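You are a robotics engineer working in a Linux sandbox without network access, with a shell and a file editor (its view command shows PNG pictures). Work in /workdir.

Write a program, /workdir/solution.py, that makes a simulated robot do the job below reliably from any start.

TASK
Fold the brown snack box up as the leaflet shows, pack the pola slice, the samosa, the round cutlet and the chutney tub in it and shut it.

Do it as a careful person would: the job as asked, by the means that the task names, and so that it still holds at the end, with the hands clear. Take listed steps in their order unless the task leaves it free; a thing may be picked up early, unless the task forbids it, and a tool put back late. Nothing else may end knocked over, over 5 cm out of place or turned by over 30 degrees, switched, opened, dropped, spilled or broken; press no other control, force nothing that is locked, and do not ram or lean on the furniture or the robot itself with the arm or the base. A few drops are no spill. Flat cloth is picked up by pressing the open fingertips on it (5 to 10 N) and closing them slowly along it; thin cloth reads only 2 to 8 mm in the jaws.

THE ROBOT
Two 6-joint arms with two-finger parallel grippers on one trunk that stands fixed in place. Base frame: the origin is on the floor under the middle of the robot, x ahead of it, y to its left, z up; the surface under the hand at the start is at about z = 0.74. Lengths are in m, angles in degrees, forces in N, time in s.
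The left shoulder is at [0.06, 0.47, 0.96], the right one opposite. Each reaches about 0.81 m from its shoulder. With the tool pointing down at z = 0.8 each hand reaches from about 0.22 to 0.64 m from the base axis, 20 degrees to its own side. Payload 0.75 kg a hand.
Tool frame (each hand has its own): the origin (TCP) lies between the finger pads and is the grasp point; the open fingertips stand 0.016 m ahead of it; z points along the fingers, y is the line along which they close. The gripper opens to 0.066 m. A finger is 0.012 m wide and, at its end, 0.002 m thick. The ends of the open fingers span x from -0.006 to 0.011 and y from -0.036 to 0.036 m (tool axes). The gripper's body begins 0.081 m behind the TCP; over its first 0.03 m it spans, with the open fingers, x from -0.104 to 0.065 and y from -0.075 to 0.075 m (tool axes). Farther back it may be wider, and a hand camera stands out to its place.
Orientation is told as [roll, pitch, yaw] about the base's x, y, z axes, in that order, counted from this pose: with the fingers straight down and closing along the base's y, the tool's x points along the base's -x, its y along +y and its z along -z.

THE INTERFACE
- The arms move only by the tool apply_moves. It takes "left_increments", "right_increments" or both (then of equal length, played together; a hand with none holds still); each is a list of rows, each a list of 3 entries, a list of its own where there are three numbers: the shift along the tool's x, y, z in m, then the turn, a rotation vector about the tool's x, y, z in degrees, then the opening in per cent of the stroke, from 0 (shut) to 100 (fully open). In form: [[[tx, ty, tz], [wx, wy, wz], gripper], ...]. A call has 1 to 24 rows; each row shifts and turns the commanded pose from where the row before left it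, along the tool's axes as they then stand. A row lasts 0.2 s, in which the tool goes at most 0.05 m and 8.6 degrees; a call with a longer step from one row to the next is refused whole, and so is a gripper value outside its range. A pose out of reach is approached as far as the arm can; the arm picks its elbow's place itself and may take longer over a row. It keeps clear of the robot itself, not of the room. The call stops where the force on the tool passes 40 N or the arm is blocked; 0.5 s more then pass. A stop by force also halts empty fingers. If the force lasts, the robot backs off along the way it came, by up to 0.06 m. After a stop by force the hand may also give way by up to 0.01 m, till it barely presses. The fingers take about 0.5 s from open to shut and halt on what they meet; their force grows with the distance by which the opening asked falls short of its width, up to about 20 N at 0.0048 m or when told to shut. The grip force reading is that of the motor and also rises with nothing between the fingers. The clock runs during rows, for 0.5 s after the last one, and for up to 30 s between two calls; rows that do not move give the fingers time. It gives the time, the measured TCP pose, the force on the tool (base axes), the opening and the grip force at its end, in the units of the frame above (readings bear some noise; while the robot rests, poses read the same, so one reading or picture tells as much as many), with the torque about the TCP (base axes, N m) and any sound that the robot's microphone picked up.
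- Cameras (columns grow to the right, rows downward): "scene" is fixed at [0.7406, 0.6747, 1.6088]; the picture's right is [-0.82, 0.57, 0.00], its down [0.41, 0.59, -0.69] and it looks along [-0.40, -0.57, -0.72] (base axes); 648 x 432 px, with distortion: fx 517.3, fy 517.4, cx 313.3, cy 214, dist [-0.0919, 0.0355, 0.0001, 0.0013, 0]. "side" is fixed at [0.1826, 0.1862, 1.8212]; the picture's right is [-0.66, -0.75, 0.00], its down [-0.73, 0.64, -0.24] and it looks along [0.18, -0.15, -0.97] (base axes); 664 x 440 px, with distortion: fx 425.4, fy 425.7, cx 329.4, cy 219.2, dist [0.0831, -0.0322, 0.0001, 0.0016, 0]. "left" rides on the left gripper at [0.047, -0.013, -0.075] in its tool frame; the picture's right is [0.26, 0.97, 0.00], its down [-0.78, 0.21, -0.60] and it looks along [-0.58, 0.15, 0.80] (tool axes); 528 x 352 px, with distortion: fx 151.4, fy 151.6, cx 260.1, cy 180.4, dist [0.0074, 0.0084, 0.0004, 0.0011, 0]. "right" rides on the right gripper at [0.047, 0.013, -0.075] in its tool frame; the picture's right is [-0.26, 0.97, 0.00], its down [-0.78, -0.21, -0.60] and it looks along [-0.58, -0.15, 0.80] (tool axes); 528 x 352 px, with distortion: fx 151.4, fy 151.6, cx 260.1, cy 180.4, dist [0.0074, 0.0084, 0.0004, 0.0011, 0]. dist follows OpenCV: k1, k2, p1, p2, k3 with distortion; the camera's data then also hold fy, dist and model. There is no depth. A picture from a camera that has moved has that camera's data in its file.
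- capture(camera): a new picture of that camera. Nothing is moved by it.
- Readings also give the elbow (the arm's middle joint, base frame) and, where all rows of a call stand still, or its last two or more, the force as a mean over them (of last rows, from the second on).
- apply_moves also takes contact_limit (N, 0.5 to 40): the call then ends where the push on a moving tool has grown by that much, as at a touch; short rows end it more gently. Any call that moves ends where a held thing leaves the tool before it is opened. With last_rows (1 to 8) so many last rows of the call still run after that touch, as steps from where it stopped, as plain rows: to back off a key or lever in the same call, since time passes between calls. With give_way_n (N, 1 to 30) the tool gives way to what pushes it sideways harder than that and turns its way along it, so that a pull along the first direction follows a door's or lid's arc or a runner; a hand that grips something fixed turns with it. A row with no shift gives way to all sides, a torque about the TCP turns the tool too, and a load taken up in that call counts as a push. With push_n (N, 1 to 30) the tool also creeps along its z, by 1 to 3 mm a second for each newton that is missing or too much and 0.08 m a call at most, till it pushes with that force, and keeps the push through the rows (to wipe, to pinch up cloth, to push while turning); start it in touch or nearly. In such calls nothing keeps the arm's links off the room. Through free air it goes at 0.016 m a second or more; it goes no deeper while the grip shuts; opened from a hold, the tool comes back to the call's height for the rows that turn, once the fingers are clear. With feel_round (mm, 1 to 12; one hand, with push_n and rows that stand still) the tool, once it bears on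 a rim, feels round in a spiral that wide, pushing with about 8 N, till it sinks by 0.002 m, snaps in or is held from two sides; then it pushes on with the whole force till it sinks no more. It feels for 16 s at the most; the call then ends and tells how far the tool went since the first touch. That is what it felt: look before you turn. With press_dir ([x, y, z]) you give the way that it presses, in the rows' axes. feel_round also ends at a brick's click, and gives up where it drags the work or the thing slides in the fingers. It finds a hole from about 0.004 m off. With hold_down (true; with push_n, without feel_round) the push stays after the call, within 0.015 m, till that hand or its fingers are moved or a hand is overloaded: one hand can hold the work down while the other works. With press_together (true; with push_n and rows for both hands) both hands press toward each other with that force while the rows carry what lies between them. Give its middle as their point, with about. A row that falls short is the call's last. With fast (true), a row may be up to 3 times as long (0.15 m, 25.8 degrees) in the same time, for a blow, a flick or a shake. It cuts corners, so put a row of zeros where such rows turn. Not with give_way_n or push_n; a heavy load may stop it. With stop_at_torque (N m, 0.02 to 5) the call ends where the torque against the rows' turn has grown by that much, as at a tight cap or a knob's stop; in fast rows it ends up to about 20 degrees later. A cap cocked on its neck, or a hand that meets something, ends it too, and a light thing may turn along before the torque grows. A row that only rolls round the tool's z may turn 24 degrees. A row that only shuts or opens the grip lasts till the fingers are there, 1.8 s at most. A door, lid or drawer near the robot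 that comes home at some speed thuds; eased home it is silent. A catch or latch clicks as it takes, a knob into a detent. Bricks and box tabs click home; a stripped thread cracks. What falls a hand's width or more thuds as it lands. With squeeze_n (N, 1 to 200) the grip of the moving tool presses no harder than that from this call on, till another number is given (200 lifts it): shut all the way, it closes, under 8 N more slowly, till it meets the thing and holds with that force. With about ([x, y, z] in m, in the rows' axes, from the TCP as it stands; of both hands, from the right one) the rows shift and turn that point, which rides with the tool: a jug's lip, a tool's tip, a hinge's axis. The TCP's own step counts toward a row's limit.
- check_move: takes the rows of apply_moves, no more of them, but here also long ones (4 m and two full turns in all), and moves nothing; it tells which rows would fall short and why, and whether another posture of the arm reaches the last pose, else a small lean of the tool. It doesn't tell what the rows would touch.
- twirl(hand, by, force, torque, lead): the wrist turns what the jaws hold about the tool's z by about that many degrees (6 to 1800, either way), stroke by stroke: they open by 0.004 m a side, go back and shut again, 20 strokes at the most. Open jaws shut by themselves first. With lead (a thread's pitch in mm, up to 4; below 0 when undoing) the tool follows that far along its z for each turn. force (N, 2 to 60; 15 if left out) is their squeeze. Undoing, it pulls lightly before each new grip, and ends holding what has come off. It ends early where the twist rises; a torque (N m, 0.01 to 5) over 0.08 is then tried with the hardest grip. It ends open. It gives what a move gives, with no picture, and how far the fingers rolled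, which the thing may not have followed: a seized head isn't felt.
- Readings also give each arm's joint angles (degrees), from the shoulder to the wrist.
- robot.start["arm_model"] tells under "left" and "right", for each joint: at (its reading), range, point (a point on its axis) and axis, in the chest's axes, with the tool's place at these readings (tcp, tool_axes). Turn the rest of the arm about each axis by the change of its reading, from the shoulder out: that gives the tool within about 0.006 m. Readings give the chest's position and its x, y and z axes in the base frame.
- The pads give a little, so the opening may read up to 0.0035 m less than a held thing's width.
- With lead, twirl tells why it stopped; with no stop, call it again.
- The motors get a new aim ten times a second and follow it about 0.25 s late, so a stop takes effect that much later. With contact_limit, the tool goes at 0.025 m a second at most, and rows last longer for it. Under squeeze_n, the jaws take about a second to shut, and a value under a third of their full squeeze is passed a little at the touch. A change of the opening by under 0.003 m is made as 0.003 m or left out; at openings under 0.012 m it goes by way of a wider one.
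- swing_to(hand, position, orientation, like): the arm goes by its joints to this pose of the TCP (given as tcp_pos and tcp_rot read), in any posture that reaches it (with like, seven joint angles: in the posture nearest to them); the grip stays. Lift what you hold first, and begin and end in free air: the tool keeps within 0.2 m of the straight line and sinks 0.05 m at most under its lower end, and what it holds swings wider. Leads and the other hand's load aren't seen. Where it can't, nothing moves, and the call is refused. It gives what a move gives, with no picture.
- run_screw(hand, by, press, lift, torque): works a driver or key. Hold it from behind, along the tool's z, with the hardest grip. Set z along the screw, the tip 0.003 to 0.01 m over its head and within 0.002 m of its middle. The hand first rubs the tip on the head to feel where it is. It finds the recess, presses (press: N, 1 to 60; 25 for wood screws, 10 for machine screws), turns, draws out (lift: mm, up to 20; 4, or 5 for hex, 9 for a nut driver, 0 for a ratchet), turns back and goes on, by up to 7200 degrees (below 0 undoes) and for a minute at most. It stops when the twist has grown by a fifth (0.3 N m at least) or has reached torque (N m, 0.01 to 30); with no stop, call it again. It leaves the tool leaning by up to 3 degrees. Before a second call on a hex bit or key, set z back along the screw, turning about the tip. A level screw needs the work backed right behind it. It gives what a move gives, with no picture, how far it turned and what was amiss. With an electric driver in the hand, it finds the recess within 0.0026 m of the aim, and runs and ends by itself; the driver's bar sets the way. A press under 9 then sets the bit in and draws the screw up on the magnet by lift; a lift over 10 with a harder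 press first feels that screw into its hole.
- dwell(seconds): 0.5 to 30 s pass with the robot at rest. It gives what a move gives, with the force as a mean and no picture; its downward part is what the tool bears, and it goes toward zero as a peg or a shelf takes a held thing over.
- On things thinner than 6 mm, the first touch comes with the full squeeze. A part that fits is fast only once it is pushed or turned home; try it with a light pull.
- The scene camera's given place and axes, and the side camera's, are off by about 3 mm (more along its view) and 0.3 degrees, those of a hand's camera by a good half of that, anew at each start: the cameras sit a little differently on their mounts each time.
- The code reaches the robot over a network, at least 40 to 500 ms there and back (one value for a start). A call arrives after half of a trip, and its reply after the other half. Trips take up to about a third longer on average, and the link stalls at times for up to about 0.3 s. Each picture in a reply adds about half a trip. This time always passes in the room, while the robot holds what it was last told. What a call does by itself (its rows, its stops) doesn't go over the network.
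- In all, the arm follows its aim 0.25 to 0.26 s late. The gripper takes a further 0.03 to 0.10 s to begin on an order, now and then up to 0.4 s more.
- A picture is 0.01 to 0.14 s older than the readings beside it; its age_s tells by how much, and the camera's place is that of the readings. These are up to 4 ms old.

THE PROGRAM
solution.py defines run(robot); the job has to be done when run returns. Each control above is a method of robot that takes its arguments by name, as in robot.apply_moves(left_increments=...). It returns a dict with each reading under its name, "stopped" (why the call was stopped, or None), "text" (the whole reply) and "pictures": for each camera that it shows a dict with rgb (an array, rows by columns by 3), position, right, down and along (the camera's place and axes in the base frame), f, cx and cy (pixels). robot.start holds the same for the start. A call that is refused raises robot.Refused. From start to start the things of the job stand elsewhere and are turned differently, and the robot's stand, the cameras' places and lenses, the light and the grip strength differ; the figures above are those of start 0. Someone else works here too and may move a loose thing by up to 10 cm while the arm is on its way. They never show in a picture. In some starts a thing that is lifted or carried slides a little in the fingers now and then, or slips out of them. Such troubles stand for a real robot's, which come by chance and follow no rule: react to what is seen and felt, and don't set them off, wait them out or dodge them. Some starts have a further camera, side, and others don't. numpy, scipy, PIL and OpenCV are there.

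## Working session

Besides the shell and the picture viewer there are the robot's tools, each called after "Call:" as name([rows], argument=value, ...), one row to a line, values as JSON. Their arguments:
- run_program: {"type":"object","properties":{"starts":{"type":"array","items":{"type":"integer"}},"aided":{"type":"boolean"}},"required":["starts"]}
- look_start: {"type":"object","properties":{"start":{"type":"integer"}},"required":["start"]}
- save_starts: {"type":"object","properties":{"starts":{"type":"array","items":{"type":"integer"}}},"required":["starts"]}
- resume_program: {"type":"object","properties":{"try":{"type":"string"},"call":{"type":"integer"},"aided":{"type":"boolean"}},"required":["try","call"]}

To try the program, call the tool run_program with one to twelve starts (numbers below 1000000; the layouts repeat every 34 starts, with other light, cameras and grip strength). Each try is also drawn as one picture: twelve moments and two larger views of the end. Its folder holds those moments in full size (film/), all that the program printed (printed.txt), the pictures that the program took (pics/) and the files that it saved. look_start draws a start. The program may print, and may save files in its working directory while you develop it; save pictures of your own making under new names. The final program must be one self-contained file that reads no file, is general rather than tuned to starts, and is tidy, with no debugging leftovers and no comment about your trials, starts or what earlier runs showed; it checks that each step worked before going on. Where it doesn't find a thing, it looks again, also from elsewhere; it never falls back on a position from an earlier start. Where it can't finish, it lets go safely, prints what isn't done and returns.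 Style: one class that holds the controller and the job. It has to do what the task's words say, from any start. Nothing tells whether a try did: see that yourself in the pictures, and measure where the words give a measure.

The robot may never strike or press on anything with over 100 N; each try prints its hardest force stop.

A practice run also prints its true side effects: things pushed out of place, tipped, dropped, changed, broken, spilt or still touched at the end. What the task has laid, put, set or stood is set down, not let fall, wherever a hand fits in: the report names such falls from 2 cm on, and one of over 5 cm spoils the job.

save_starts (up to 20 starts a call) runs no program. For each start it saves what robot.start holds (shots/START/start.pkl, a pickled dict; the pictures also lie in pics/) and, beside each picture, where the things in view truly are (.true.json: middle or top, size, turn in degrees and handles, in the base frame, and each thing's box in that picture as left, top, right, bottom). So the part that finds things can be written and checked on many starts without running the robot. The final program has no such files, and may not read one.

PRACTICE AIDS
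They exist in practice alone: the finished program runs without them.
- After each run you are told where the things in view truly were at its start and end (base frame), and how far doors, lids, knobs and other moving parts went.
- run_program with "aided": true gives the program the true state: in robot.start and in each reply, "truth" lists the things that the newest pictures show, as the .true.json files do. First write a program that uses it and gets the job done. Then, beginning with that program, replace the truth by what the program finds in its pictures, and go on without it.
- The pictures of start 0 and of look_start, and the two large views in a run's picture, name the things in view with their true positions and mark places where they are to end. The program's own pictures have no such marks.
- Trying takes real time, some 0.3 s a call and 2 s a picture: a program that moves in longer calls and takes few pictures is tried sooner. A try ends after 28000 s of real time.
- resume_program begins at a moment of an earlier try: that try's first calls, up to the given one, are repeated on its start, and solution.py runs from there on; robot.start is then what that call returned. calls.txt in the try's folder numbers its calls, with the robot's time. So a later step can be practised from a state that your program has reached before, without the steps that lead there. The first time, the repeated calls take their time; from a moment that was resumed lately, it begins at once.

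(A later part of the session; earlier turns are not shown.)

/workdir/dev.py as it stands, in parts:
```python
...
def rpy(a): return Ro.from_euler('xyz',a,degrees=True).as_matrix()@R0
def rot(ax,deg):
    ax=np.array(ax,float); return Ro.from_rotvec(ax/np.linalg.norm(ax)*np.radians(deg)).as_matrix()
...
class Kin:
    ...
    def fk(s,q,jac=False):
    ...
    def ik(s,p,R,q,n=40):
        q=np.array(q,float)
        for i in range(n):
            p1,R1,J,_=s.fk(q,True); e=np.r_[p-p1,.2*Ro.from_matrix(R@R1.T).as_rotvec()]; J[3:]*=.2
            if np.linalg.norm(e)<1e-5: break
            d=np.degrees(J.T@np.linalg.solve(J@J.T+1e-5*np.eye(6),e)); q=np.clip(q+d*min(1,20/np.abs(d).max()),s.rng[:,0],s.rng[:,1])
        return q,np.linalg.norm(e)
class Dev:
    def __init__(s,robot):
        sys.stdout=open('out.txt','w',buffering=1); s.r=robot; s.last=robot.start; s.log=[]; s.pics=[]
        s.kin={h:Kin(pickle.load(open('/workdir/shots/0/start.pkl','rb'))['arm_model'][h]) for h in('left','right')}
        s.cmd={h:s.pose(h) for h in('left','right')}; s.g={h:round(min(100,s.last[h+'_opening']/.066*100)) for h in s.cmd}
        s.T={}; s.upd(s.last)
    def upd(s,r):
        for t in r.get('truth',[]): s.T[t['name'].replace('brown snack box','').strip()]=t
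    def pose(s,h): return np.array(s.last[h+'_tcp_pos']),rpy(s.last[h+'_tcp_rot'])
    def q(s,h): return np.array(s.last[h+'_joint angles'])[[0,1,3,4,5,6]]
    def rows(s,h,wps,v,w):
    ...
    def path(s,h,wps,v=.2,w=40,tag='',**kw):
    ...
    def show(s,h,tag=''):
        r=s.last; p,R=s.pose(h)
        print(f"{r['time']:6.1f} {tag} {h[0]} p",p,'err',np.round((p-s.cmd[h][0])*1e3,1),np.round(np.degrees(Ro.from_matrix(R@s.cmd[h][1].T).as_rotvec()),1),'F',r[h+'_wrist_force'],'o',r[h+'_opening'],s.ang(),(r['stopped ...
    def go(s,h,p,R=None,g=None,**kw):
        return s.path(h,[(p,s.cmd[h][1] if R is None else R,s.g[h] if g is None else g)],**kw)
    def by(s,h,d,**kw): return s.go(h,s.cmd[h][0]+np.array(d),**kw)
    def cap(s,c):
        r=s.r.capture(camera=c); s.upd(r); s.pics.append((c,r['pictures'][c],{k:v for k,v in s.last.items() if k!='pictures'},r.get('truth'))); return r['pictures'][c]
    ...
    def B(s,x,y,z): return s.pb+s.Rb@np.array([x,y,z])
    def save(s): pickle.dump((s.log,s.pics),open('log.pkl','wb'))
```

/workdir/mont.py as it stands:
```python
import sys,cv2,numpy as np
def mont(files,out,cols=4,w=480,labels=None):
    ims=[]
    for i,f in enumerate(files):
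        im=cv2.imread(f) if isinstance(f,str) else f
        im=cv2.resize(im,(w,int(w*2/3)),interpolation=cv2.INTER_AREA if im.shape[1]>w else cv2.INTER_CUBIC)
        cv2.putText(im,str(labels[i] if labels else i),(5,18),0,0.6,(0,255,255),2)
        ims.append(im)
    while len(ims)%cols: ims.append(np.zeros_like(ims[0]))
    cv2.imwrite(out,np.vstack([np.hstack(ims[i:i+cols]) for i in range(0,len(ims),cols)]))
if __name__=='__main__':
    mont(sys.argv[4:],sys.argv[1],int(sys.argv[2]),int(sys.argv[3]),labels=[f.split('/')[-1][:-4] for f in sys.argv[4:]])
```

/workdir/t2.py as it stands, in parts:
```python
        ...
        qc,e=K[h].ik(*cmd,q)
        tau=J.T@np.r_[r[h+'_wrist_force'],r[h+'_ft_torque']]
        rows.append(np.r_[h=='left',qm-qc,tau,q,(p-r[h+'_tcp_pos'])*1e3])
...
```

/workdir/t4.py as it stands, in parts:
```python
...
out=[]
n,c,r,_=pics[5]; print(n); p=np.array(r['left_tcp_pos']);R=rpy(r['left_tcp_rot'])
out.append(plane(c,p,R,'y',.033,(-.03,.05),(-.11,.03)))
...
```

View /workdir/v/a.png

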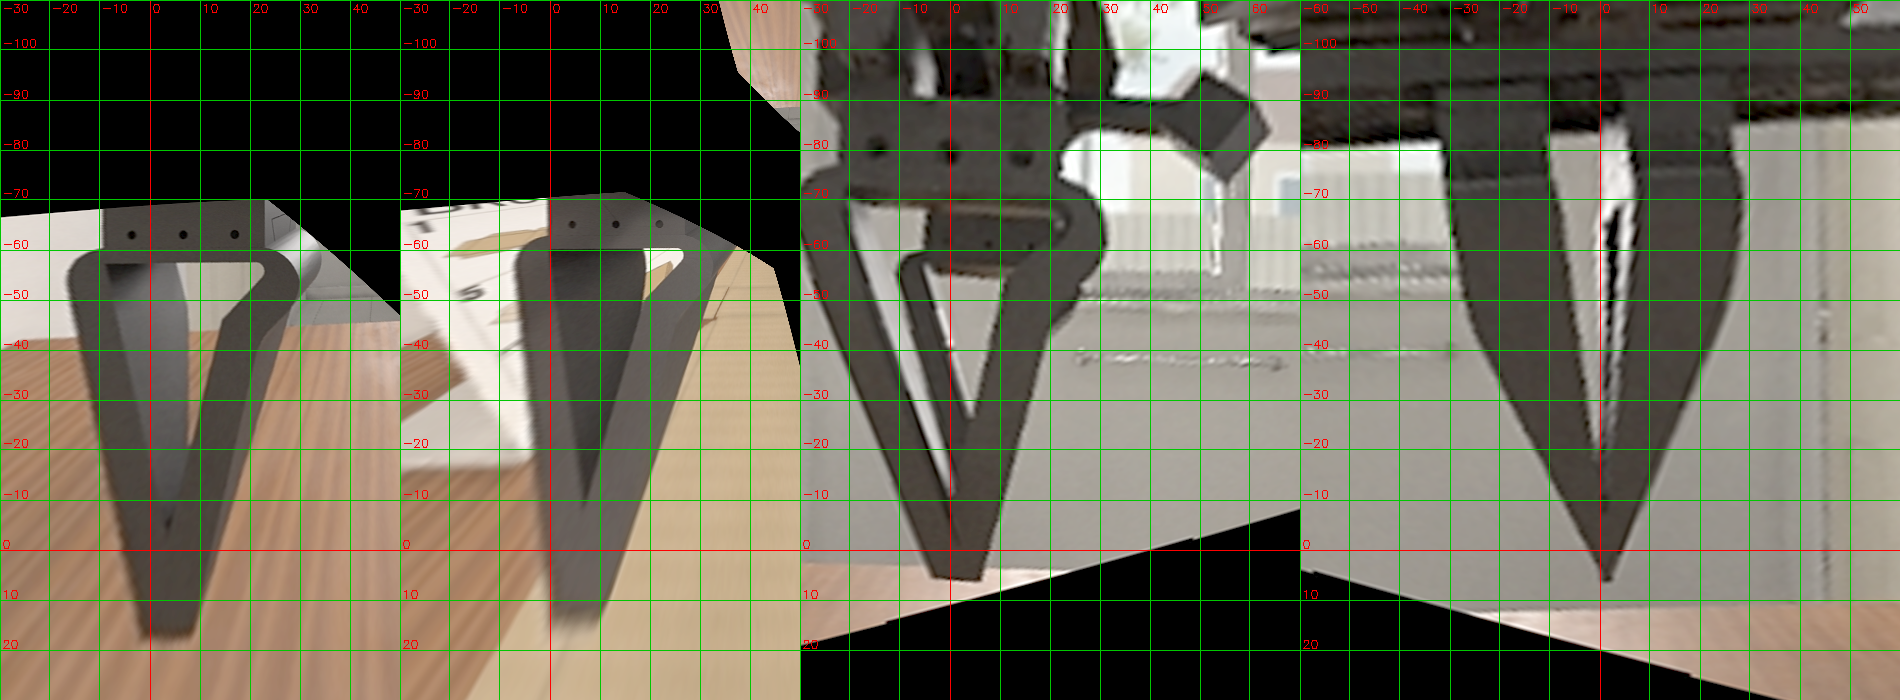

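```bash
mkdir -p /workdir/src; cd /workdir; cat > src/a_geom.py <<'E'
import cv2
import numpy as np
from scipy.spatial.transform import Rotation

X, Y, Z = np.eye(3)
TABLE = 0.74            # height of the table top
CARD = 0.003            # thickness of the card
STROKE = 0.066          # widest opening of a gripper
DOWN = np.diag([-1.0, 1.0, -1.0])


# ---------------------------------------------------------------- geometry

def unit(v):
    v = np.asarray(v, float)
    return v / np.maximum(np.linalg.norm(v, axis=-1, keepdims=True), 1e-12)


def spin(vector):
    """Rotation matrix of a rotation vector in radians."""
    return Rotation.from_rotvec(vector).as_matrix()


def turn(axis, degrees):
    return spin(unit(axis) * np.radians(degrees))


def rotvec(matrix):
    return Rotation.from_matrix(matrix).as_rotvec()


def from_rpy(angles):
    return Rotation.from_euler('xyz', angles, degrees=True).as_matrix() @ DOWN


def _panels():
    """The blank's panels: parent, a point of the crease, the way out from it, outline (flat, mm)."""
    def mirrored(half):
        return half + [(-x, y) for x, y in reversed(half)]

    table = {
        'base': (None, (0, 0), (0, 1), mirrored([(96.5, -101.5), (96.5, 101.5)])),
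        'front': ('base', (0, -101.5), (0, -1), mirrored([(96.5, -149.5), (96.5, -101.5)])),
        'top': ('front', (0, -149.5), (0, -1), mirrored([(93.5, -156), (93.5, -149.5)])),
        'inner': ('top', (0, -156), (0, -1), mirrored([(90.5, -202.5), (93.5, -156)])),
        'back': ('base', (0, 101.5), (0, 1), mirrored([(96.5, 101.5), (96.5, 149.5)])),
        'lid': ('back', (0, 149.5), (0, 1), mirrored([(92, 149.5), (92, 343.5)])),
        'tuck': ('lid', (0, 343.5), (0, 1), mirrored([(85.5, 343.5), (75.5, 383.5)])),
    }
    for s, tag in ((-1, 'near'), (1, 'far')):
        for name, parent, crease, out, outline in (
                ('side', 'base', (96.5, 0), (1, 0), [(96.5, -98.5), (144, -98.5), (144, 98.5), (96.5, 98.5)]),
                ('front ear', tag + ' side', (120, -98.5), (0, -1),
                 [(99.5, -157.5), (133, -157.5), (142, -137), (142, -98.5), (99.5, -98.5)]),
                ('back ear', tag + ' side', (120, 98.5), (0, 1),
                 [(99.5, 98.5), (142, 98.5), (142, 135), (132, 154.5), (99.5, 154.5)]),
                ('wing', 'lid', (92, 250), (1, 0),
                 [(92, 156.5), (101, 159.5), (110, 167), (121, 181), (131.5, 200), (131.5, 320.5), (92, 336.5)])):
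            points = [(s * x, y) for x, y in outline][::s]
            table[f'{tag} {name}'] = (parent, (s * crease[0], crease[1]), (s * out[0], out[1]), points)

    def lift(points):
        points = np.array(points, float)
        return np.concatenate([points, np.zeros(points.shape[:-1] + (1,))], -1)

    return {name: dict(parent=parent, crease=lift(crease) / 1000, out=lift(out), axis=np.cross(lift(out), Z),
                       outline=lift(outline) / 1000)
            for name, (parent, crease, out, outline) in table.items()}


PANELS = _panels()
NAMES = list(PANELS)
CREASES = NAMES[1:]


def _chain(name):
    return [] if name == 'base' else _chain(PANELS[name]['parent']) + [name]


MOVED_BY = np.array([[crease in _chain(name) for crease in CREASES] for name in NAMES])


def panel_frames(box):
    """Rotation and shift that take each panel from the flat blank to its place in the base frame."""
    frames = {'base': (box['R'], box['p'])}
    for name in CREASES:
        panel = PANELS[name]
        R, t = frames[panel['parent']]
        fold = turn(panel['axis'], box[name])
        frames[name] = (R @ fold, t + R @ (panel['crease'] - fold @ panel['crease']))
    return frames


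def flat_box(x, y, yaw):
    return dict({name: 0.0 for name in CREASES}, p=np.array([x, y, TABLE + CARD / 2]), R=turn(Z, yaw))


def yaw_of(R):
    return np.degrees(np.arctan2(R[1, 0], R[0, 0]))


def _rim_samples(step=0.006):
    """Points along all panel edges and slots: panel, place, outward normal, panel joined there (or -1)."""
    rows = []

    def along(index, a, b, joined):
        length = np.linalg.norm(b - a)
        count = max(1, int(length / step))
        for t in (np.arange(count) + 0.5) / count:
            point = a + t * (b - a)
            normal = np.cross(unit(b - a), Z)
            rows.append((index, point, normal, joined(point + 0.001 * normal)))

    def neighbour(point):
        for index, name in enumerate(NAMES):
            if cv2.pointPolygonTest(PANELS[name]['outline'][:, :2].astype('f') * 1000,
                                    tuple(point[:2] * 1000), False) > 0:
                return index
        return -1

    for index, name in enumerate(NAMES):
        outline = PANELS[name]['outline']
        for a, b in zip(outline, np.roll(outline, -1, 0)):
            along(index, a, b, neighbour)
    for s in (-1, 1):
        slot = np.array([[-18, -2.2, 0], [-18, 2.2, 0], [18, 2.2, 0], [18, -2.2, 0]]) / 1000 + [s * 0.053, -0.095, 0]
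        for a, b in zip(slot, np.roll(slot, -1, 0)):
            along(0, a, b, lambda point: -2)
    index, point, normal, joined = (np.array(column) for column in zip(*rows))
    tab = (index == NAMES.index('inner')) & (normal[:, 1] < -0.9) & (abs(abs(point[:, 0]) - 0.0525) < 0.017)
    point[tab, 1] -= 0.003
    return index, point, normal, joined


RIM_PANEL, RIM_POINT, RIM_NORMAL, RIM_JOINED = _rim_samples()

FINGER = np.array([(x, y, z) for xs, ys, z in (((-2, 8), (0, 2), 16), ((-15, 25), (5, 26), -40),
                                               ((-17, 31), (6, 29), -55), ((-10, 24), (7, 29), -66))
                   for x in xs for y in ys]) / 1000


def finger_points(side, opening):
    """Corners of one finger in the tool frame."""
    return (FINGER + [0, opening / 2, 0]) * [1, side, 1]
E
cat > src/b_vision.py <<'E'


# ---------------------------------------------------------------- pictures

def make_view(picture, tool=None, opening=0.0):
    """A picture with its camera and colour measures; for a hand camera, tool is the pose as read."""
    smooth = cv2.GaussianBlur(picture['rgb'].astype('f'), (0, 0), 0.7)
    red, green, blue = np.moveaxis(np.log(smooth + 10), -1, 0)
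    view = dict(position=np.array(picture['position'], float),
                axes=np.array([picture['right'], picture['down'], picture['along']], float),
                focus=np.array([picture['f'], picture.get('fy', picture['f'])]),
                centre=np.array([picture['cx'], picture['cy']]),
                dist=np.array(picture.get('dist', [0] * 5), float),
                rgb=smooth, tan=2 * green - red - blue, warm=red - blue, light=green,
                hidden=np.zeros(red.shape, 'f'), tool=tool)
    if tool is not None:
        for side in (-1, 1):
            corners = tool[0] + finger_points(side, opening) @ tool[1].T
            between = np.concatenate([corners[:, None] * t + corners * (1 - t) for t in (0, 0.25, 0.5)])
            pixels, _ = project(view, between.reshape(-1, 3))
            cv2.fillConvexPoly(view['hidden'], cv2.convexHull(np.round(pixels).astype(np.int32)), 1)
        view['hidden'] = cv2.dilate(view['hidden'], np.ones((7, 7)))
    return view


def project(view, points):
    local = (points - view['position']) @ view['axes'].T
    depth = local[..., 2]
    x, y = np.moveaxis(local[..., :2] / np.maximum(depth, 1e-3)[..., None], -1, 0)
    k1, k2, p1, p2, k3 = view['dist']
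    r2 = np.minimum(x * x + y * y, 1.3 * np.sum((view['centre'] / view['focus']) ** 2))
    scale = 1 + r2 * (k1 + r2 * (k2 + r2 * k3))
    near = np.clip(np.stack([x, y]), -2.5, 2.5)
    u = x * scale + 2 * p1 * near[0] * near[1] + p2 * (r2 + 2 * near[0] ** 2)
    v = y * scale + p1 * (r2 + 2 * near[1] ** 2) + 2 * p2 * near[0] * near[1]
    return np.stack([u, v], -1) * view['focus'] + view['centre'], depth


def rays(view, pixels):
    camera = np.array([[view['focus'][0], 0, view['centre'][0]], [0, view['focus'][1], view['centre'][1]], [0, 0, 1]])
    flat = cv2.undistortPoints(np.asarray(pixels, float).reshape(-1, 1, 2), camera, view['dist'])[:, 0]
    return unit(np.c_[flat, np.ones(len(flat))] @ view['axes'])


def sample(image, pixels, outside=0.0):
    return cv2.remap(image, pixels[..., 0].astype('f'), pixels[..., 1].astype('f'), cv2.INTER_LINEAR,
                     borderMode=cv2.BORDER_CONSTANT, borderValue=outside)


def moved_view(view, about, motion):
    """The view with its camera, and the tool that carries it, turned about a point and shifted."""
    R = spin(motion[3:])
    moved = dict(view, position=about + R @ (view['position'] - about) + motion[:3], axes=view['axes'] @ R.T)
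    if view['tool'] is not None:
        moved['tool'] = (about + R @ (view['tool'][0] - about) + motion[:3], R @ view['tool'][1])
    return moved


def panel_hits(frames, origin, directions):
    """Distance along each ray to each panel, infinite where it misses."""
    hits = np.full((len(directions), len(NAMES)), np.inf)
    for index, name in enumerate(NAMES):
        R, t = frames[name]
        start, heading = (origin - t) @ R, directions @ R
        reach = -start[2] / np.where(abs(heading[:, 2]) < 1e-6, 1e-6, heading[:, 2])
        point = start[:2] + reach[:, None] * heading[:, :2]
        corner = PANELS[name]['outline'][:, :2]
        edge = np.roll(corner, -1, 0) - corner
        offset = point[:, None] - corner
        inside = (edge[:, 0] * offset[..., 1] - edge[:, 1] * offset[..., 0] >= 0).all(1) & (reach > 0)
        hits[inside, index] = reach[inside]
    return hits


def visible_rims(view, frames):
    """The card's edges that this camera can see, with their pixels, normals and what lies behind them."""
    R = np.array([frames[name][0] for name in NAMES])[RIM_PANEL]
    t = np.array([frames[name][1] for name in NAMES])[RIM_PANEL]
    middle = np.einsum('nij,nj->ni', R, RIM_POINT) + t
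    outward, face = np.einsum('nij,nj->ni', R, RIM_NORMAL), R[:, :, 2]
    tangent = np.cross(face, outward)
    sight = middle - view['position']
    across = unit(np.cross(tangent, sight))
    across *= np.where(np.sum(across * outward, 1) < 0, -1, 1)[:, None]
    lean = np.sum(across * face, 1)
    joined = RIM_JOINED >= 0
    point = middle + CARD / 2 * np.where(joined[:, None], across, np.sign(lean)[:, None] * face)
    pixel, depth = project(view, point)
    step = project(view, point + 1e-4 * tangent)[0] - pixel
    normal = unit(np.c_[step[:, 1], -step[:, 0]])
    normal *= np.sign(np.sum(normal * (project(view, point + 1e-4 * across)[0] - pixel), 1))[:, None]
    height, width = view['tan'].shape
    distance = np.linalg.norm(sight, axis=1)
    seen = (depth > 0.02) & (pixel > 3).all(1) & (pixel < [width - 4, height - 4]).all(1)
    front = panel_hits(frames, view['position'], unit(point - view['position']))
    front[np.arange(len(front)), RIM_PANEL] = np.inf
    seen &= front.min(1) > distance - 0.004
    margin = np.maximum(0.001, distance / view['focus'][0])[:, None]
    behind = panel_hits(frames, view['position'], unit(point + margin * across - view['position']))
    behind[np.arange(len(behind)), RIM_PANEL] = np.inf
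    slot = RIM_JOINED == -2
    bare = ~np.isfinite(behind.min(1))
    seen &= ~slot | (bare & (distance < 0.0016 * view['focus'][0]) & (abs(lean) < 0.6))
    over = ~bare & (behind.min(1) > distance + 0.008)
    keep = np.flatnonzero(seen & (bare | over))
    spacing = 0.006 * np.linalg.norm(step, axis=1) / 1e-4
    return dict(index=keep, point=point[keep], pixel=pixel[keep], normal=normal[keep], bare=bare[keep],
                weight=np.clip(spacing[keep] / 4, 0.15, 1))


def find_edges(view, rims, reach):
    """Offset of the nearest fitting edge along each rim's normal in pixels, and how clear it is."""
    offsets = np.arange(-reach - 4, reach + 5)
    normal = rims['normal']
    tangent = normal[:, ::-1] * [1, -1]
    grid = rims['pixel'][:, None] + offsets[:, None] * normal[:, None]

    def profile(key, outside=0.0):
        return sum(sample(view[key], grid + t * tangent[:, None], outside) for t in (-1.5, 0, 1.5)) / 3

    def sides(values):
        count = 2 * reach + 1
        return (sum(values[:, i:i + count] for i in (1, 2, 3)) / 3, sum(values[:, i:i + count] for i in (5, 6, 7)) / 3)

    tan, warm, light, rgb = profile('tan'), profile('warm'), profile('light'), profile('rgb')
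    (tan_in, tan_out), (warm_in, warm_out), (light_in, light_out) = sides(tan), sides(warm), sides(light)
    hidden_in, hidden_out = sides(profile('hidden', 1.0))
    free = (hidden_in + hidden_out == 0) & (warm_in > 0.3) & ((warm_out > 0.3) | (light_out > light_in))
    contrast = abs(light[:, 3:-5] - light[:, 5:-3])
    clear = np.where(rims['bare'][:, None], (tan_in - tan_out) / 0.1 * (1 + np.minimum(contrast, 0.3)),
                     np.minimum(contrast / 0.06, 2) * (tan_out > tan_in - 0.08)) * free
    clear = np.minimum(clear, 2.5)
    best = np.argmax(clear * (1 - 0.4 * (offsets[4:-4] / reach) ** 2), 1)
    rows = np.arange(len(best))
    slope = np.linalg.norm(np.log(rgb[:, 2:] + 30) - np.log(rgb[:, :-2] + 30), axis=2)
    peak = best + 2 + np.argmax(slope[rows[:, None], best[:, None] + [2, 3, 4]], 1)
    a, b, c = (slope[rows, peak + i] for i in (-1, 0, 1))
    fine = np.clip((a - c) / np.minimum(2 * (a - 2 * b + c), -1e-6), -0.7, 0.7)
    return offsets[peak + 1] + fine, np.clip((clear[rows, best] - 0.5) / 0.5, 0, 1)


def fit_box(box, views, box_play, crease_play, view_play, reaches=(12, 12, 8, 5, 3, 3)):
    """Fit the box and the cameras to the card's edges in the pictures.

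    box_play and view_play give how far off the six pose numbers may be (m, rad), crease_play the same
    for the named creases (degrees). Returns the box, the views, the share of each panel's visible edges
    that was found, and the covariance of all numbers."""
    play = np.concatenate([box_play, [np.radians(crease_play.get(name, 0)) for name in CREASES], *view_play])
    play = np.maximum(play, 1e-7)
    pivots = [view['position'] if view['tool'] is None else view['tool'][0] for view in views]
    first = 6 + len(CREASES)
    state = np.zeros(len(play))

    def current():
        fitted = dict(box, p=box['p'] + state[:3], R=spin(state[3:6]) @ box['R'])
        for name, change in zip(CREASES, state[6:first]):
            fitted[name] = box[name] + np.degrees(change)
        return fitted, [moved_view(view, pivot, state[first + 6 * i:first + 6 * i + 6])
                        for i, (view, pivot) in enumerate(zip(views, pivots))]

    for reach in reaches:
        fitted, cameras = current()
        frames = panel_frames(fitted)
        axes = np.array([frames[name][0] @ PANELS[name]['axis'] for name in CREASES])
        hinges = np.array([frames[name][0] @ PANELS[name]['crease'] + frames[name][1] for name in CREASES])
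        rows, offsets, weights, counted, panels = [np.zeros((0, len(play)))], [[]], [[]], [[]], [np.zeros(0, int)]
        for i, view in enumerate(cameras):
            rims = visible_rims(view, frames)
            if not len(rims['index']):
                continue
            offset, clear = find_edges(view, rims, reach)
            point, panel = rims['point'], RIM_PANEL[rims['index']]
            pull = np.stack([np.sum((project(view, point + 1e-4 * axis)[0] - rims['pixel']) * rims['normal'], 1)
                             for axis in (X, Y, Z)], 1) / 1e-4
            row = np.zeros((len(point), len(play)))
            row[:, :3], row[:, 3:6] = pull, np.cross(point - fitted['p'], pull)
            row[:, 6:first] = np.sum(np.cross(axes, point[:, None] - hinges) * pull[:, None], 2) * MOVED_BY[panel]
            row[:, first + 6 * i:first + 6 * i + 6] = -np.c_[pull, np.cross(point - pivots[i], pull)]
            noise = np.hypot(0.5, 0.0004 * np.linalg.norm(pull, axis=1))
            rows.append(row / noise[:, None])
            offsets.append(offset / noise)
            weights.append(clear * rims['weight'] * np.where(rims['bare'], 1, 0.6) / 4)
            spot = rims['pixel'][:, None]
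            open_view = (sample(view['hidden'], spot, 1.0) == 0) & (sample(view['warm'], spot) > 0.25)
            counted.append(open_view[:, 0] * rims['weight'] * np.where(rims['bare'], 1, 0.6) / 4)
            panels.append(panel)
        rows, offsets, weights, counted, panels = map(np.concatenate, (rows, offsets, weights, counted, panels))
        change = np.zeros(len(play))
        for width in np.geomspace(max(2.0, 1.2 * reach), max(1.5, 0.4 * reach), 5):
            trust = weights / (1 + ((offsets - rows @ change) / width) ** 2) ** 2
            normal = (rows.T * trust) @ rows * np.outer(play, play) + np.eye(len(play))
            change = play * np.linalg.solve(normal, play * ((rows.T * trust) @ offsets) - state / play)
        state += change
    found = np.minimum(weights, counted) * (abs(offsets - rows @ change) < 2.5)
    support = {name: (4 * found[panels == i].sum(), 4 * counted[panels == i].sum()) for i, name in enumerate(NAMES)}
    return (*current(), support, np.linalg.inv(normal) * np.outer(play, play))
E
cat > vis.py <<'E'
import os
exec(''.join(open('/workdir/src/'+f).read() for f in ('a_geom.py','b_vision.py')))
import pickle
from mont import mont
np.set_printoptions(precision=4,suppress=True,linewidth=200)
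TN={'front':'front wall','top':'wall top','inner':'inner wall','back':'back wall','lid':'lid','tuck':'lid flap','near side':'left side','far side':'right side','near front ear':'left front ear','far front ear':'right front ear','near back ear':'left back ear','far back ear':'right back ear','near wing':'left lid wing','far wing':'right lid wing'}
def true_box(truth,old=None):
    T={t['name'].replace('brown snack box','').strip():t for t in truth}
    b=dict(old) if old else flat_box(0,0,0)
    if '' in T:
        b['p']=np.array(T['']['centre'][:2]+[.7415]); b['R']=turn(Z,T['']['yaw'])
    for k,n in TN.items():
        if n in T: b[k]=T[n]['now']
    return b
def draw(view,box,scale=1,allr=False):
    im=cv2.resize(view['rgb'].clip(0,255).astype('u1')[...,::-1],None,fx=scale,fy=scale,interpolation=cv2.INTER_CUBIC)
    r=visible_rims(view,panel_frames(box))
    if len(r['index']):
        off,cl=find_edges(view,r,3)
        for p,b,o,c in zip(r['pixel'],r['bare'],off,cl):
            col=((0,255,0) if b else (255,255,0)) if c>.3 and abs(o)<1.6 else (0,0,255)
            cv2.circle(im,tuple(np.round(((p+.5)*scale-.5)*16).astype(int)),int(14*scale**.5),col,-1,cv2.LINE_AA,4)
    cs,_=cv2.findContours(cv2.resize(view['hidden'],None,fx=scale,fy=scale).astype('u1'),0,2); cv2.drawContours(im,cs,-1,(255,0,255),1)
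    return im
def hand_view(n,c,r):
    return make_view(c,(np.array(r[n+'_tcp_pos']),from_rpy(r[n+'_tcp_rot'])),r[n+'_opening']) if n in('left','right') else make_view(c)
E
cat > t5.py <<'E'
from vis import *
import time
out=[]
for run in('005_start3','007_start3'):
  log,pics=pickle.load(open(f'runs/{run}/log.pkl','rb'))
  box=None
  for n,c,r,tr in pics:
    box=true_box(tr,box); v=hand_view(n,c,r)
    if v['tool'] and v['tool'][0][2]>.95: continue
    t=time.time()
    b,(w,),sup,cov=fit_box(box,[v],np.zeros(6),{},[[.008]*3+[.07]*3 if v['tool'] else [.004]*3+[.006]*3],reaches=(25,25,16,12,8,5,3,3))
    s=np.sum(list(sup.values()),0)
    if v['tool']: print(n,v['tool'][0],'d',np.round((w['tool'][0]-v['tool'][0])*1e3,1),np.round(np.degrees(rotvec(w['tool'][1]@v['tool'][1].T)),1),s.round(),np.round(np.sqrt(np.diag(cov))[-6:]*([1e3]*3+[57]*3),1),round(time.time()-t,2))
    out.append(draw(w,b))
mont(out[:12],'v/a.png',3,640)
E
python3 t5.py
```

```text
left [0.3535 0.4702 0.9393] d [ 0.8  2.3 -0.8] [ 1.4 -2.3  1.2] [44. 46.] [6.1 6.1 2.3 1.7 1.6 0.4] 0.06
left [0.3545 0.4927 0.7748] d [-3.7 10.5 12.8] [ 2.6  6.6 -0.6] [45. 98.] [3.8 0.5 1.9 0.3 0.7 0.4] 0.07
left [0.3585 0.4719 0.7752] d [-9.3  6.1 -0.3] [2.9 0.6 1.1] [ 62. 102.] [2.1 0.2 2.9 0.2 1.1 0.2] 0.06
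left [0.3523 0.5204 0.7822] d [-19.6   9.9  -1. ] [4.  0.1 2. ] [ 90. 145.] [2.8 1.  1.5 0.2 0.4 0.3] 0.07
left [0.3622 0.4852 0.7826] d [-9.   6.3 -6.6] [2.9 1.1 0.7] [108. 146.] [1.9 0.4 0.8 0.1 0.3 0.2] 0.07
left [0.4808 0.1327 0.7663] d [-1.8 -4.7 -2.3] [ 0.3 -2.5  1.9] [54. 69.] [0.7 4.3 4.9 1.4 0.9 0.3] 0.06
left [0.4667 0.1376 0.766 ] d [-1.8 -4.1 -2.2] [ 0.2 -2.7  1.5] [53. 67.] [1.3 4.2 4.8 1.3 0.7 0.4] 0.06
left [0.4302 0.1357 0.7831] d [-0.9 -3.8 -3.4] [-0.3 -2.8  1.4] [48. 69.] [1.5 4.1 2.4 0.7 0.6 0.3] 0.06
right [0.3335 0.0855 0.7619] d [ 6.2 -4.2 -9.2] [ 2.  -3.7  4.1] [36. 87.] [4.8 6.5 1.7 0.3 0.5 1.4] 0.08
left [0.4571 0.131  0.7835] d [-1.  -2.6 -3. ] [ 0.6 -2.4  1.8] [24. 40.] [2.1 4.9 5.3 1.3 1.5 0.6] 0.06
right [0.3333 0.0856 0.7619] d [ 1.3 -2.6 -8.3] [ 1.8 -3.7  2.8] [33. 91.] [6.  6.6 2.2 0.3 0.8 1.7] 0.08
right [0.3301 0.0887 0.7645] d [  0.1  -4.3 -13.5] [ 2.2 -5.6  4. ] [31. 86.] [6.7 6.3 1.6 0.3 0.6 1.6] 0.08
left [0.4156 0.1389 0.8146] d [-1.7 -2.4  2.4] [-3.4 -0.6 -0.9] [27. 48.] [5.8 7.5 6.3 1.7 2.7 1.2] 0.06
```

View /workdir/v/a.png

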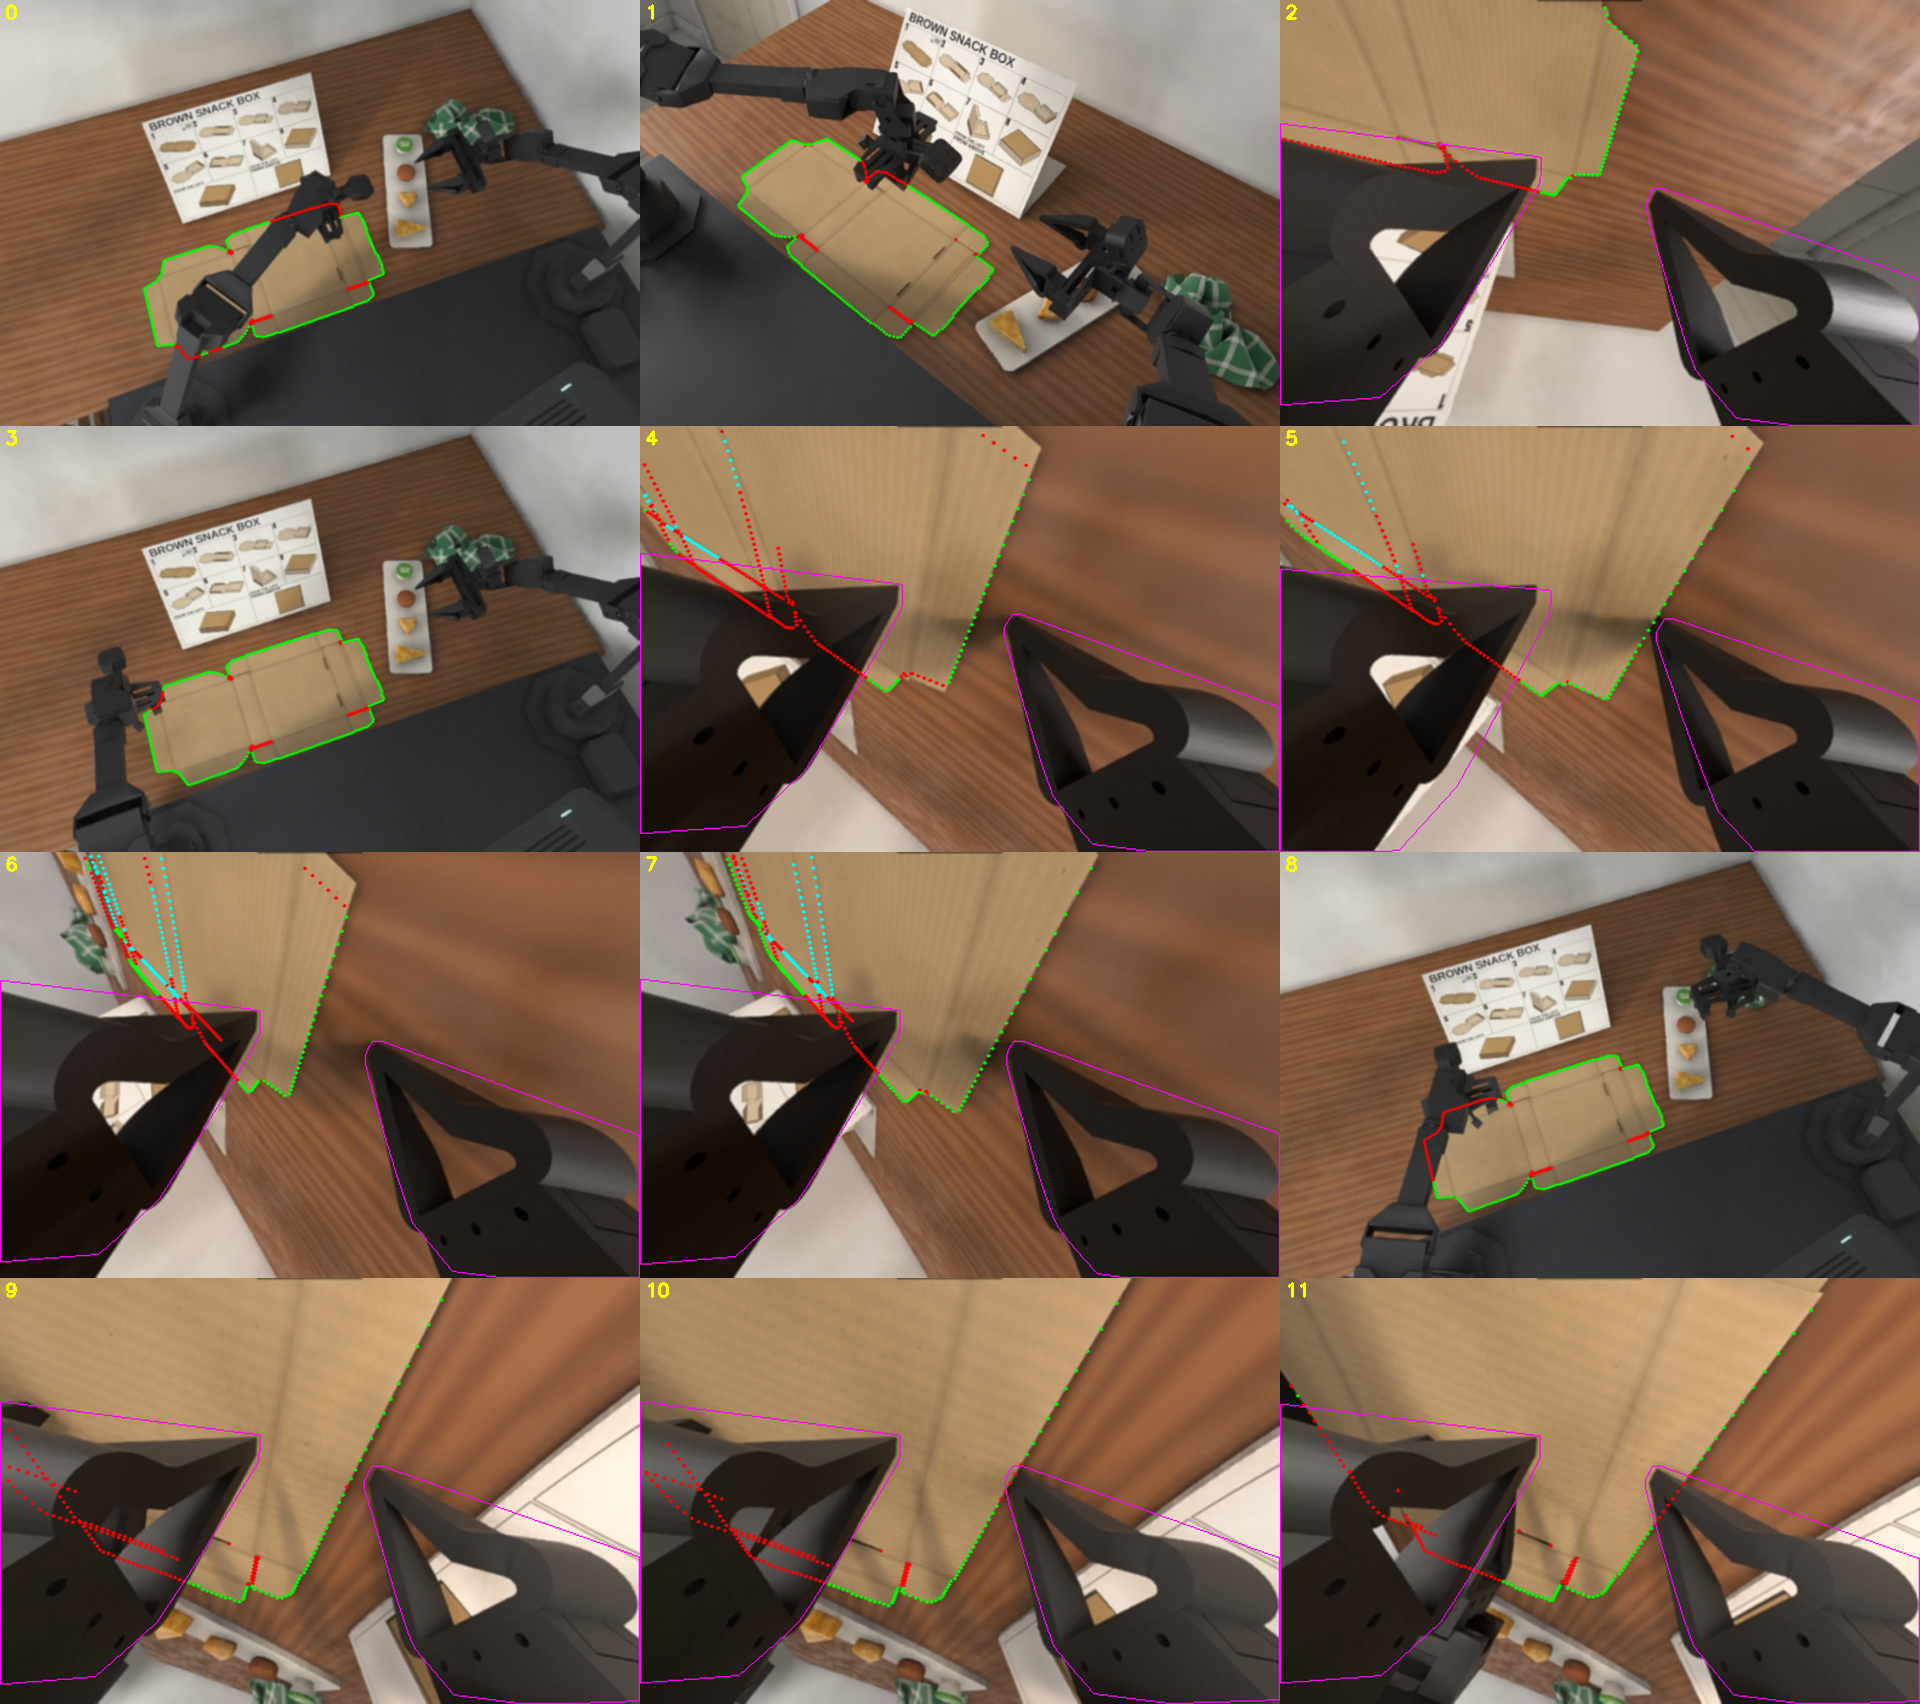

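```bash
cd /workdir; cat > solution.py <<'E'
import sys; sys.path.insert(0,'/workdir')
from dev import *
def run(robot):
    d=Dev(robot); d.box(); rng=np.random.default_rng(1)
    for h,o,s in(('left','right',1),('right','left',-1)):
        d.go(o,[.3,-s*.42,1.05],rpy([0,0,0]),g=100); d.cap('side')
        q=d.q(h); n=0
        while n<26:
            p=d.B(rng.uniform(-.1,.1),rng.uniform(-.12,.3) if s>0 else rng.uniform(-.2,.0),rng.uniform(.08,.16))
            a=rng.uniform(0,6.28); R=rot([np.cos(a),np.sin(a),0],rng.uniform(0,35))@rpy([0,0,rng.uniform(-130,40)*s])
            q1,e=d.kin[h].ik(p,R,q)
            if e>1e-4 or q1[1]>66 or q1[2]<25 or q1[4]<20 or abs(q1[3])>80 or abs(q1[5])>150 or (p-R[:,2]*.2)[0]>.52 or (p-R[:,2]*.2)[0]<.25: continue
            q=q1;n+=1
            d.go(h,p,R,g=100); d.cap(h)
            for k in range(3):
                u=rng.normal(size=3); d.by(h,u/np.linalg.norm(u)*.025*[1,1,.6])
            d.by(h,[0,0,.03])
        d.by(h,[0,0,.1])
    d.save()
E
```

```text
(no output)
```

Call:
run_program(starts=[1,6], aided=true)

```text
start 1: the program ran to its end; ended at 308 s after 318 calls; force stops 0; side effects: none; picture: runs/008_start1/film.png
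truly, at the start (base frame, m): brown snack box middle [0.453, 0.095, 0.741], turned -8.0 degrees; pola slice middle [0.338, -0.275, 0.761], turned 97.0 degrees; brown snack box inside top [0.453, 0.097, 0.743], turned -8.0 degrees; samosa middle [0.42, -0.265, 0.759], turned 97.0 degrees; round cutlet middle [0.504, -0.255, 0.759], turned -83.0 degrees; chutney tub middle [0.587, -0.245, 0.761], turned 97.0 degrees; brown snack box left side middle [0.333, 0.113, 0.741], turned to 0.0 degrees (shut 90.0, open 0.0); brown snack box left front ear middle [0.315, -0.013, 0.741], turned to -0.0 degrees (shut 90.0, open 0.0); brown snack box front wall middle [0.434, -0.029, 0.741], turned to -0.0 degrees (shut 90.0, open 0.0); brown snack box wall top middle [0.43, -0.056, 0.741], turned to -0.0 degrees (shut 90.0, open 0.0); brown snack box left back ear middle [0.352, 0.237, 0.741], turned to 0.0 degrees (shut 90.0, open 0.0); brown snack box inner wall middle [0.426, -0.083, 0.741], turned to 0.0 degrees (shut 90.0, open 0.0); brown snack box back wall middle [0.471, 0.22, 0.741], turned to -0.0 degrees (shut 90.0, open 0.0); brown snack box right side middle [0.572, 0.078, 0.741], turned to 0.0 degrees (shut 90.0, open 0.0); brown snack box right front ear middle [0.553, -0.048, 0.741], turned to -0.0 degrees (shut 90.0, open 0.0); small white board middle [0.462, -0.26, 0.745], turned 97.0 degrees
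truly, at the end (base frame, m): brown snack box middle [0.453, 0.095, 0.741], turned -8.0 degrees; pola slice middle [0.338, -0.275, 0.761], turned 97.0 degrees; brown snack box inside top [0.453, 0.097, 0.743], turned -8.0 degrees; samosa middle [0.42, -0.265, 0.759], turned 97.0 degrees; round cutlet middle [0.504, -0.255, 0.759], turned -83.0 degrees; chutney tub middle [0.587, -0.245, 0.761], turned 97.0 degrees; brown snack box left front ear middle [0.315, -0.013, 0.741], turned to -0.0 degrees (shut 90.0, open 0.0); brown snack box wall top middle [0.43, -0.056, 0.741], turned to -0.0 degrees (shut 90.0, open 0.0); brown snack box inner wall middle [0.426, -0.083, 0.741], turned to 0.0 degrees (shut 90.0, open 0.0); brown snack box front wall middle [0.434, -0.029, 0.741], turned to -0.0 degrees (shut 90.0, open 0.0); brown snack box left side middle [0.333, 0.113, 0.741], turned to 0.0 degrees (shut 90.0, open 0.0); brown snack box left lid wing middle [0.379, 0.358, 0.741], turned to 0.0 degrees (shut 90.0, open 0.0); brown snack box right front ear middle [0.553, -0.048, 0.741], turned to -0.0 degrees (shut 90.0, open 0.0); small white board middle [0.462, -0.26, 0.745], turned 97.0 degrees; brown snack box right side middle [0.572, 0.078, 0.741], turned to 0.0 degrees (shut 90.0, open 0.0); brown snack box left back ear middle [0.352, 0.237, 0.741], turned to 0.0 degrees (shut 90.0, open 0.0)
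truly, parts that move: brown snack box left side turns from 90 (shut) to 0 (open) degrees: 0 at the start, 0 to 0 on the way, 0 at the end; brown snack box left front ear turns from 90 (shut) to 0 (open) degrees: -0 at the start, -0 to -0 on the way, -0 at the end; brown snack box front wall turns from 90 (shut) to 0 (open) degrees: -0 at the start, -0 to -0 on the way, -0 at the end; brown snack box wall top turns from 90 (shut) to 0 (open) degrees: -0 at the start, -0 to -0 on the way, -0 at the end; brown snack box left back ear turns from 90 (shut) to 0 (open) degrees: 0 at the start, 0 to 0 on the way, 0 at the end; brown snack box inner wall turns from 90 (shut) to 0 (open) degrees: 0 at the start, 0 to 0 on the way, 0 at the end; brown snack box back wall turns from 90 (shut) to 0 (open) degrees: -0 at the start, -0 to -0 on the way, -0 at the end; brown snack box right side turns from 90 (shut) to 0 (open) degrees: 0 at the start, 0 to 0 on the way, 0 at the end

start 6: the program ran to its end; ended at 349 s after 318 calls; force stops 0; side effects: none; picture: runs/008_start6/film.png
truly, at the start (base frame, m): brown snack box middle [0.349, 0.02, 0.741], turned -9.0 degrees; pola slice middle [0.59, -0.346, 0.761], turned -91.0 degrees; brown snack box inside top [0.349, 0.022, 0.743], turned -9.0 degrees; samosa middle [0.507, -0.345, 0.759], turned -91.0 degrees; round cutlet middle [0.423, -0.344, 0.759], turned 89.0 degrees; chutney tub middle [0.34, -0.342, 0.761], turned -91.0 degrees; brown snack box left side middle [0.23, 0.038, 0.741], turned to 0.0 degrees (shut 90.0, open 0.0); brown snack box front wall middle [0.33, -0.105, 0.741], turned to -0.0 degrees (shut 90.0, open 0.0); brown snack box right side middle [0.468, 0.002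, 0.741], turned to 0.0 degrees (shut 90.0, open 0.0); brown snack box back wall middle [0.368, 0.144, 0.741], turned to -0.0 degrees (shut 90.0, open 0.0); brown snack box wall top middle [0.326, -0.132, 0.741], turned to -0.0 degrees (shut 90.0, open 0.0); brown snack box left front ear middle [0.211, -0.088, 0.741], turned to -0.0 degrees (shut 90.0, open 0.0); brown snack box right front ear middle [0.449, -0.124, 0.741], turned to -0.0 degrees (shut 90.0, open 0.0); brown snack box inner wall middle [0.322, -0.158, 0.741], turned to 0.0 degrees (shut 90.0, open 0.0); brown snack box left back ear middle [0.248, 0.162, 0.741], turned to 0.0 degrees (shut 90.0, open 0.0); brown snack box right back ear middle [0.487, 0.126, 0.741], turned to 0.0 degrees (shut 90.0, open 0.0)
truly, at the end (base frame, m): brown snack box middle [0.349, 0.02, 0.741], turned -9.0 degrees; pola slice middle [0.59, -0.346, 0.761], turned -91.0 degrees; brown snack box inside top [0.349, 0.022, 0.743], turned -9.0 degrees; samosa middle [0.507, -0.345, 0.759], turned -91.0 degrees; round cutlet middle [0.423, -0.344, 0.759], turned 89.0 degrees; chutney tub middle [0.34, -0.342, 0.761], turned -91.0 degrees; brown snack box front wall middle [0.33, -0.105, 0.741], turned to -0.0 degrees (shut 90.0, open 0.0); brown snack box left front ear middle [0.211, -0.088, 0.741], turned to -0.0 degrees (shut 90.0, open 0.0); brown snack box wall top middle [0.326, -0.132, 0.741], turned to -0.0 degrees (shut 90.0, open 0.0); brown snack box inner wall middle [0.322, -0.158, 0.741], turned to 0.0 degrees (shut 90.0, open 0.0); brown snack box left side middle [0.23, 0.038, 0.741], turned to 0.0 degrees (shut 90.0, open 0.0); brown snack box right front ear middle [0.449, -0.124, 0.741], turned to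 -0.0 degrees (shut 90.0, open 0.0); brown snack box right side middle [0.468, 0.002, 0.741], turned to 0.0 degrees (shut 90.0, open 0.0); brown snack box back wall middle [0.368, 0.144, 0.741], turned to -0.0 degrees (shut 90.0, open 0.0); brown snack box left back ear middle [0.248, 0.162, 0.741], turned to 0.0 degrees (shut 90.0, open 0.0); brown snack box lid flap middle [0.403, 0.378, 0.741], turned to 0.0 degrees (shut 90.0, open 0.0)
truly, parts that move: brown snack box left side turns from 90 (shut) to 0 (open) degrees: 0 at the start, 0 to 0 on the way, 0 at the end; brown snack box front wall turns from 90 (shut) to 0 (open) degrees: -0 at the start, -0 to -0 on the way, -0 at the end; brown snack box right side turns from 90 (shut) to 0 (open) degrees: 0 at the start, 0 to 0 on the way, 0 at the end; brown snack box back wall turns from 90 (shut) to 0 (open) degrees: -0 at the start, -0 to -0 on the way, -0 at the end; brown snack box wall top turns from 90 (shut) to 0 (open) degrees: -0 at the start, -0 to -0 on the way, -0 at the end; brown snack box left front ear turns from 90 (shut) to 0 (open) degrees: -0 at the start, -0 to -0 on the way, -0 at the end; brown snack box right front ear turns from 90 (shut) to 0 (open) degrees: -0 at the start, -0 to -0 on the way, -0 at the end; brown snack box inner wall turns from 90 (shut) to 0 (open) degrees: 0 at the start, 0 to 0 on the way, 0 at the end
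```

```bash
cd /workdir; cat > t6.py <<'E'
from dev import *
K={h:Kin(pickle.load(open('shots/0/start.pkl','rb'))['arm_model'][h]) for h in('left','right')}
np.set_printoptions(precision=3)
def plot(xs,ys,W=300,H=220,t=''):
    im=np.full((H,W,3),255,'u1'); x0,x1,y0,y1=xs.min(),xs.max(),ys.min(),ys.max()
    for i,(x,y) in enumerate(zip(xs,ys)): cv2.circle(im,(int(10+(x-x0)/(x1-x0)*(W-20)),int(H-10-(y-y0)/(y1-y0)*(H-40))),2,(0,0,200) if i%5==0 else (200,0,0),-1)
    cv2.putText(im,f'{t} x {x0:.1f}..{x1:.1f} y {y0:.2f}..{y1:.2f}',(3,14),0,.45,(0,0,0)); return im
ims=[]
for run in ('008_start1','008_start6'):
    log,pics=pickle.load(open(f'runs/{run}/log.pkl','rb'))
    print([ (i,r['text'].split('\n')[-1][:90]) for i,(h,c,r) in enumerate(log) if 'reach' in r['text'] or r['stopped']][:5])
    for H in K:
        A=[];prev=None
        for h,cmd,r in log:
            if h!=H: continue
            q=np.array(r[h+'_joint angles'])[[0,1,3,4,5,6]]
            p,R,J,P=K[h].fk(q,True)
            qm,_=K[h].ik(np.array(r[h+'_tcp_pos']),rpy(r[h+'_tcp_rot']),q)
            qc,e=K[h].ik(*cmd,q)
            tau=J.T@np.r_[r[h+'_wrist_force'],r[h+'_ft_torque']]
            if prev is not None: A.append(np.r_[qm-qc,tau,qc-prev,q])
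            prev=qc
        A=np.array(A)
        if H=='left' or run[-1]=='1':
            ims.append(np.hstack([plot(np.clip(A[:,12+j],-6,6),A[:,j],t=f'e{j}') for j in range(6)]))
            ims.append(np.hstack([plot(A[:,j],A[:,6+j],t=f'tau{j}') for j in range(6)]))
cv2.imwrite('v/a.png',np.vstack(ims))
E
python3 t6.py
```

```text
[(73, 'chest axes: [[1.0, 0.0, 0.0], [0.0, 1.0, 0.0], [0.0, 0.0, 1.0]]'), (74, 'chest axes: [[1.0, 0.0, 0.0], [0.0, 1.0, 0.0], [0.0, 0.0, 1.0]]'), (75, 'chest axes: [[1.0, 0.0, 0.0], [0.0, 1.0, 0.0], [0.0, 0.0, 1.0]]'), (160, 'chest axes: [[1.0, 0.0, 0.0], [0.0, 1.0, 0.0], [0.0, 0.0, 1.0]]'), (162, 'chest axes: [[1.0, 0.0, 0.0], [0.0, 1.0, 0.0], [0.0, 0.0, 1.0]]')]
[]
```

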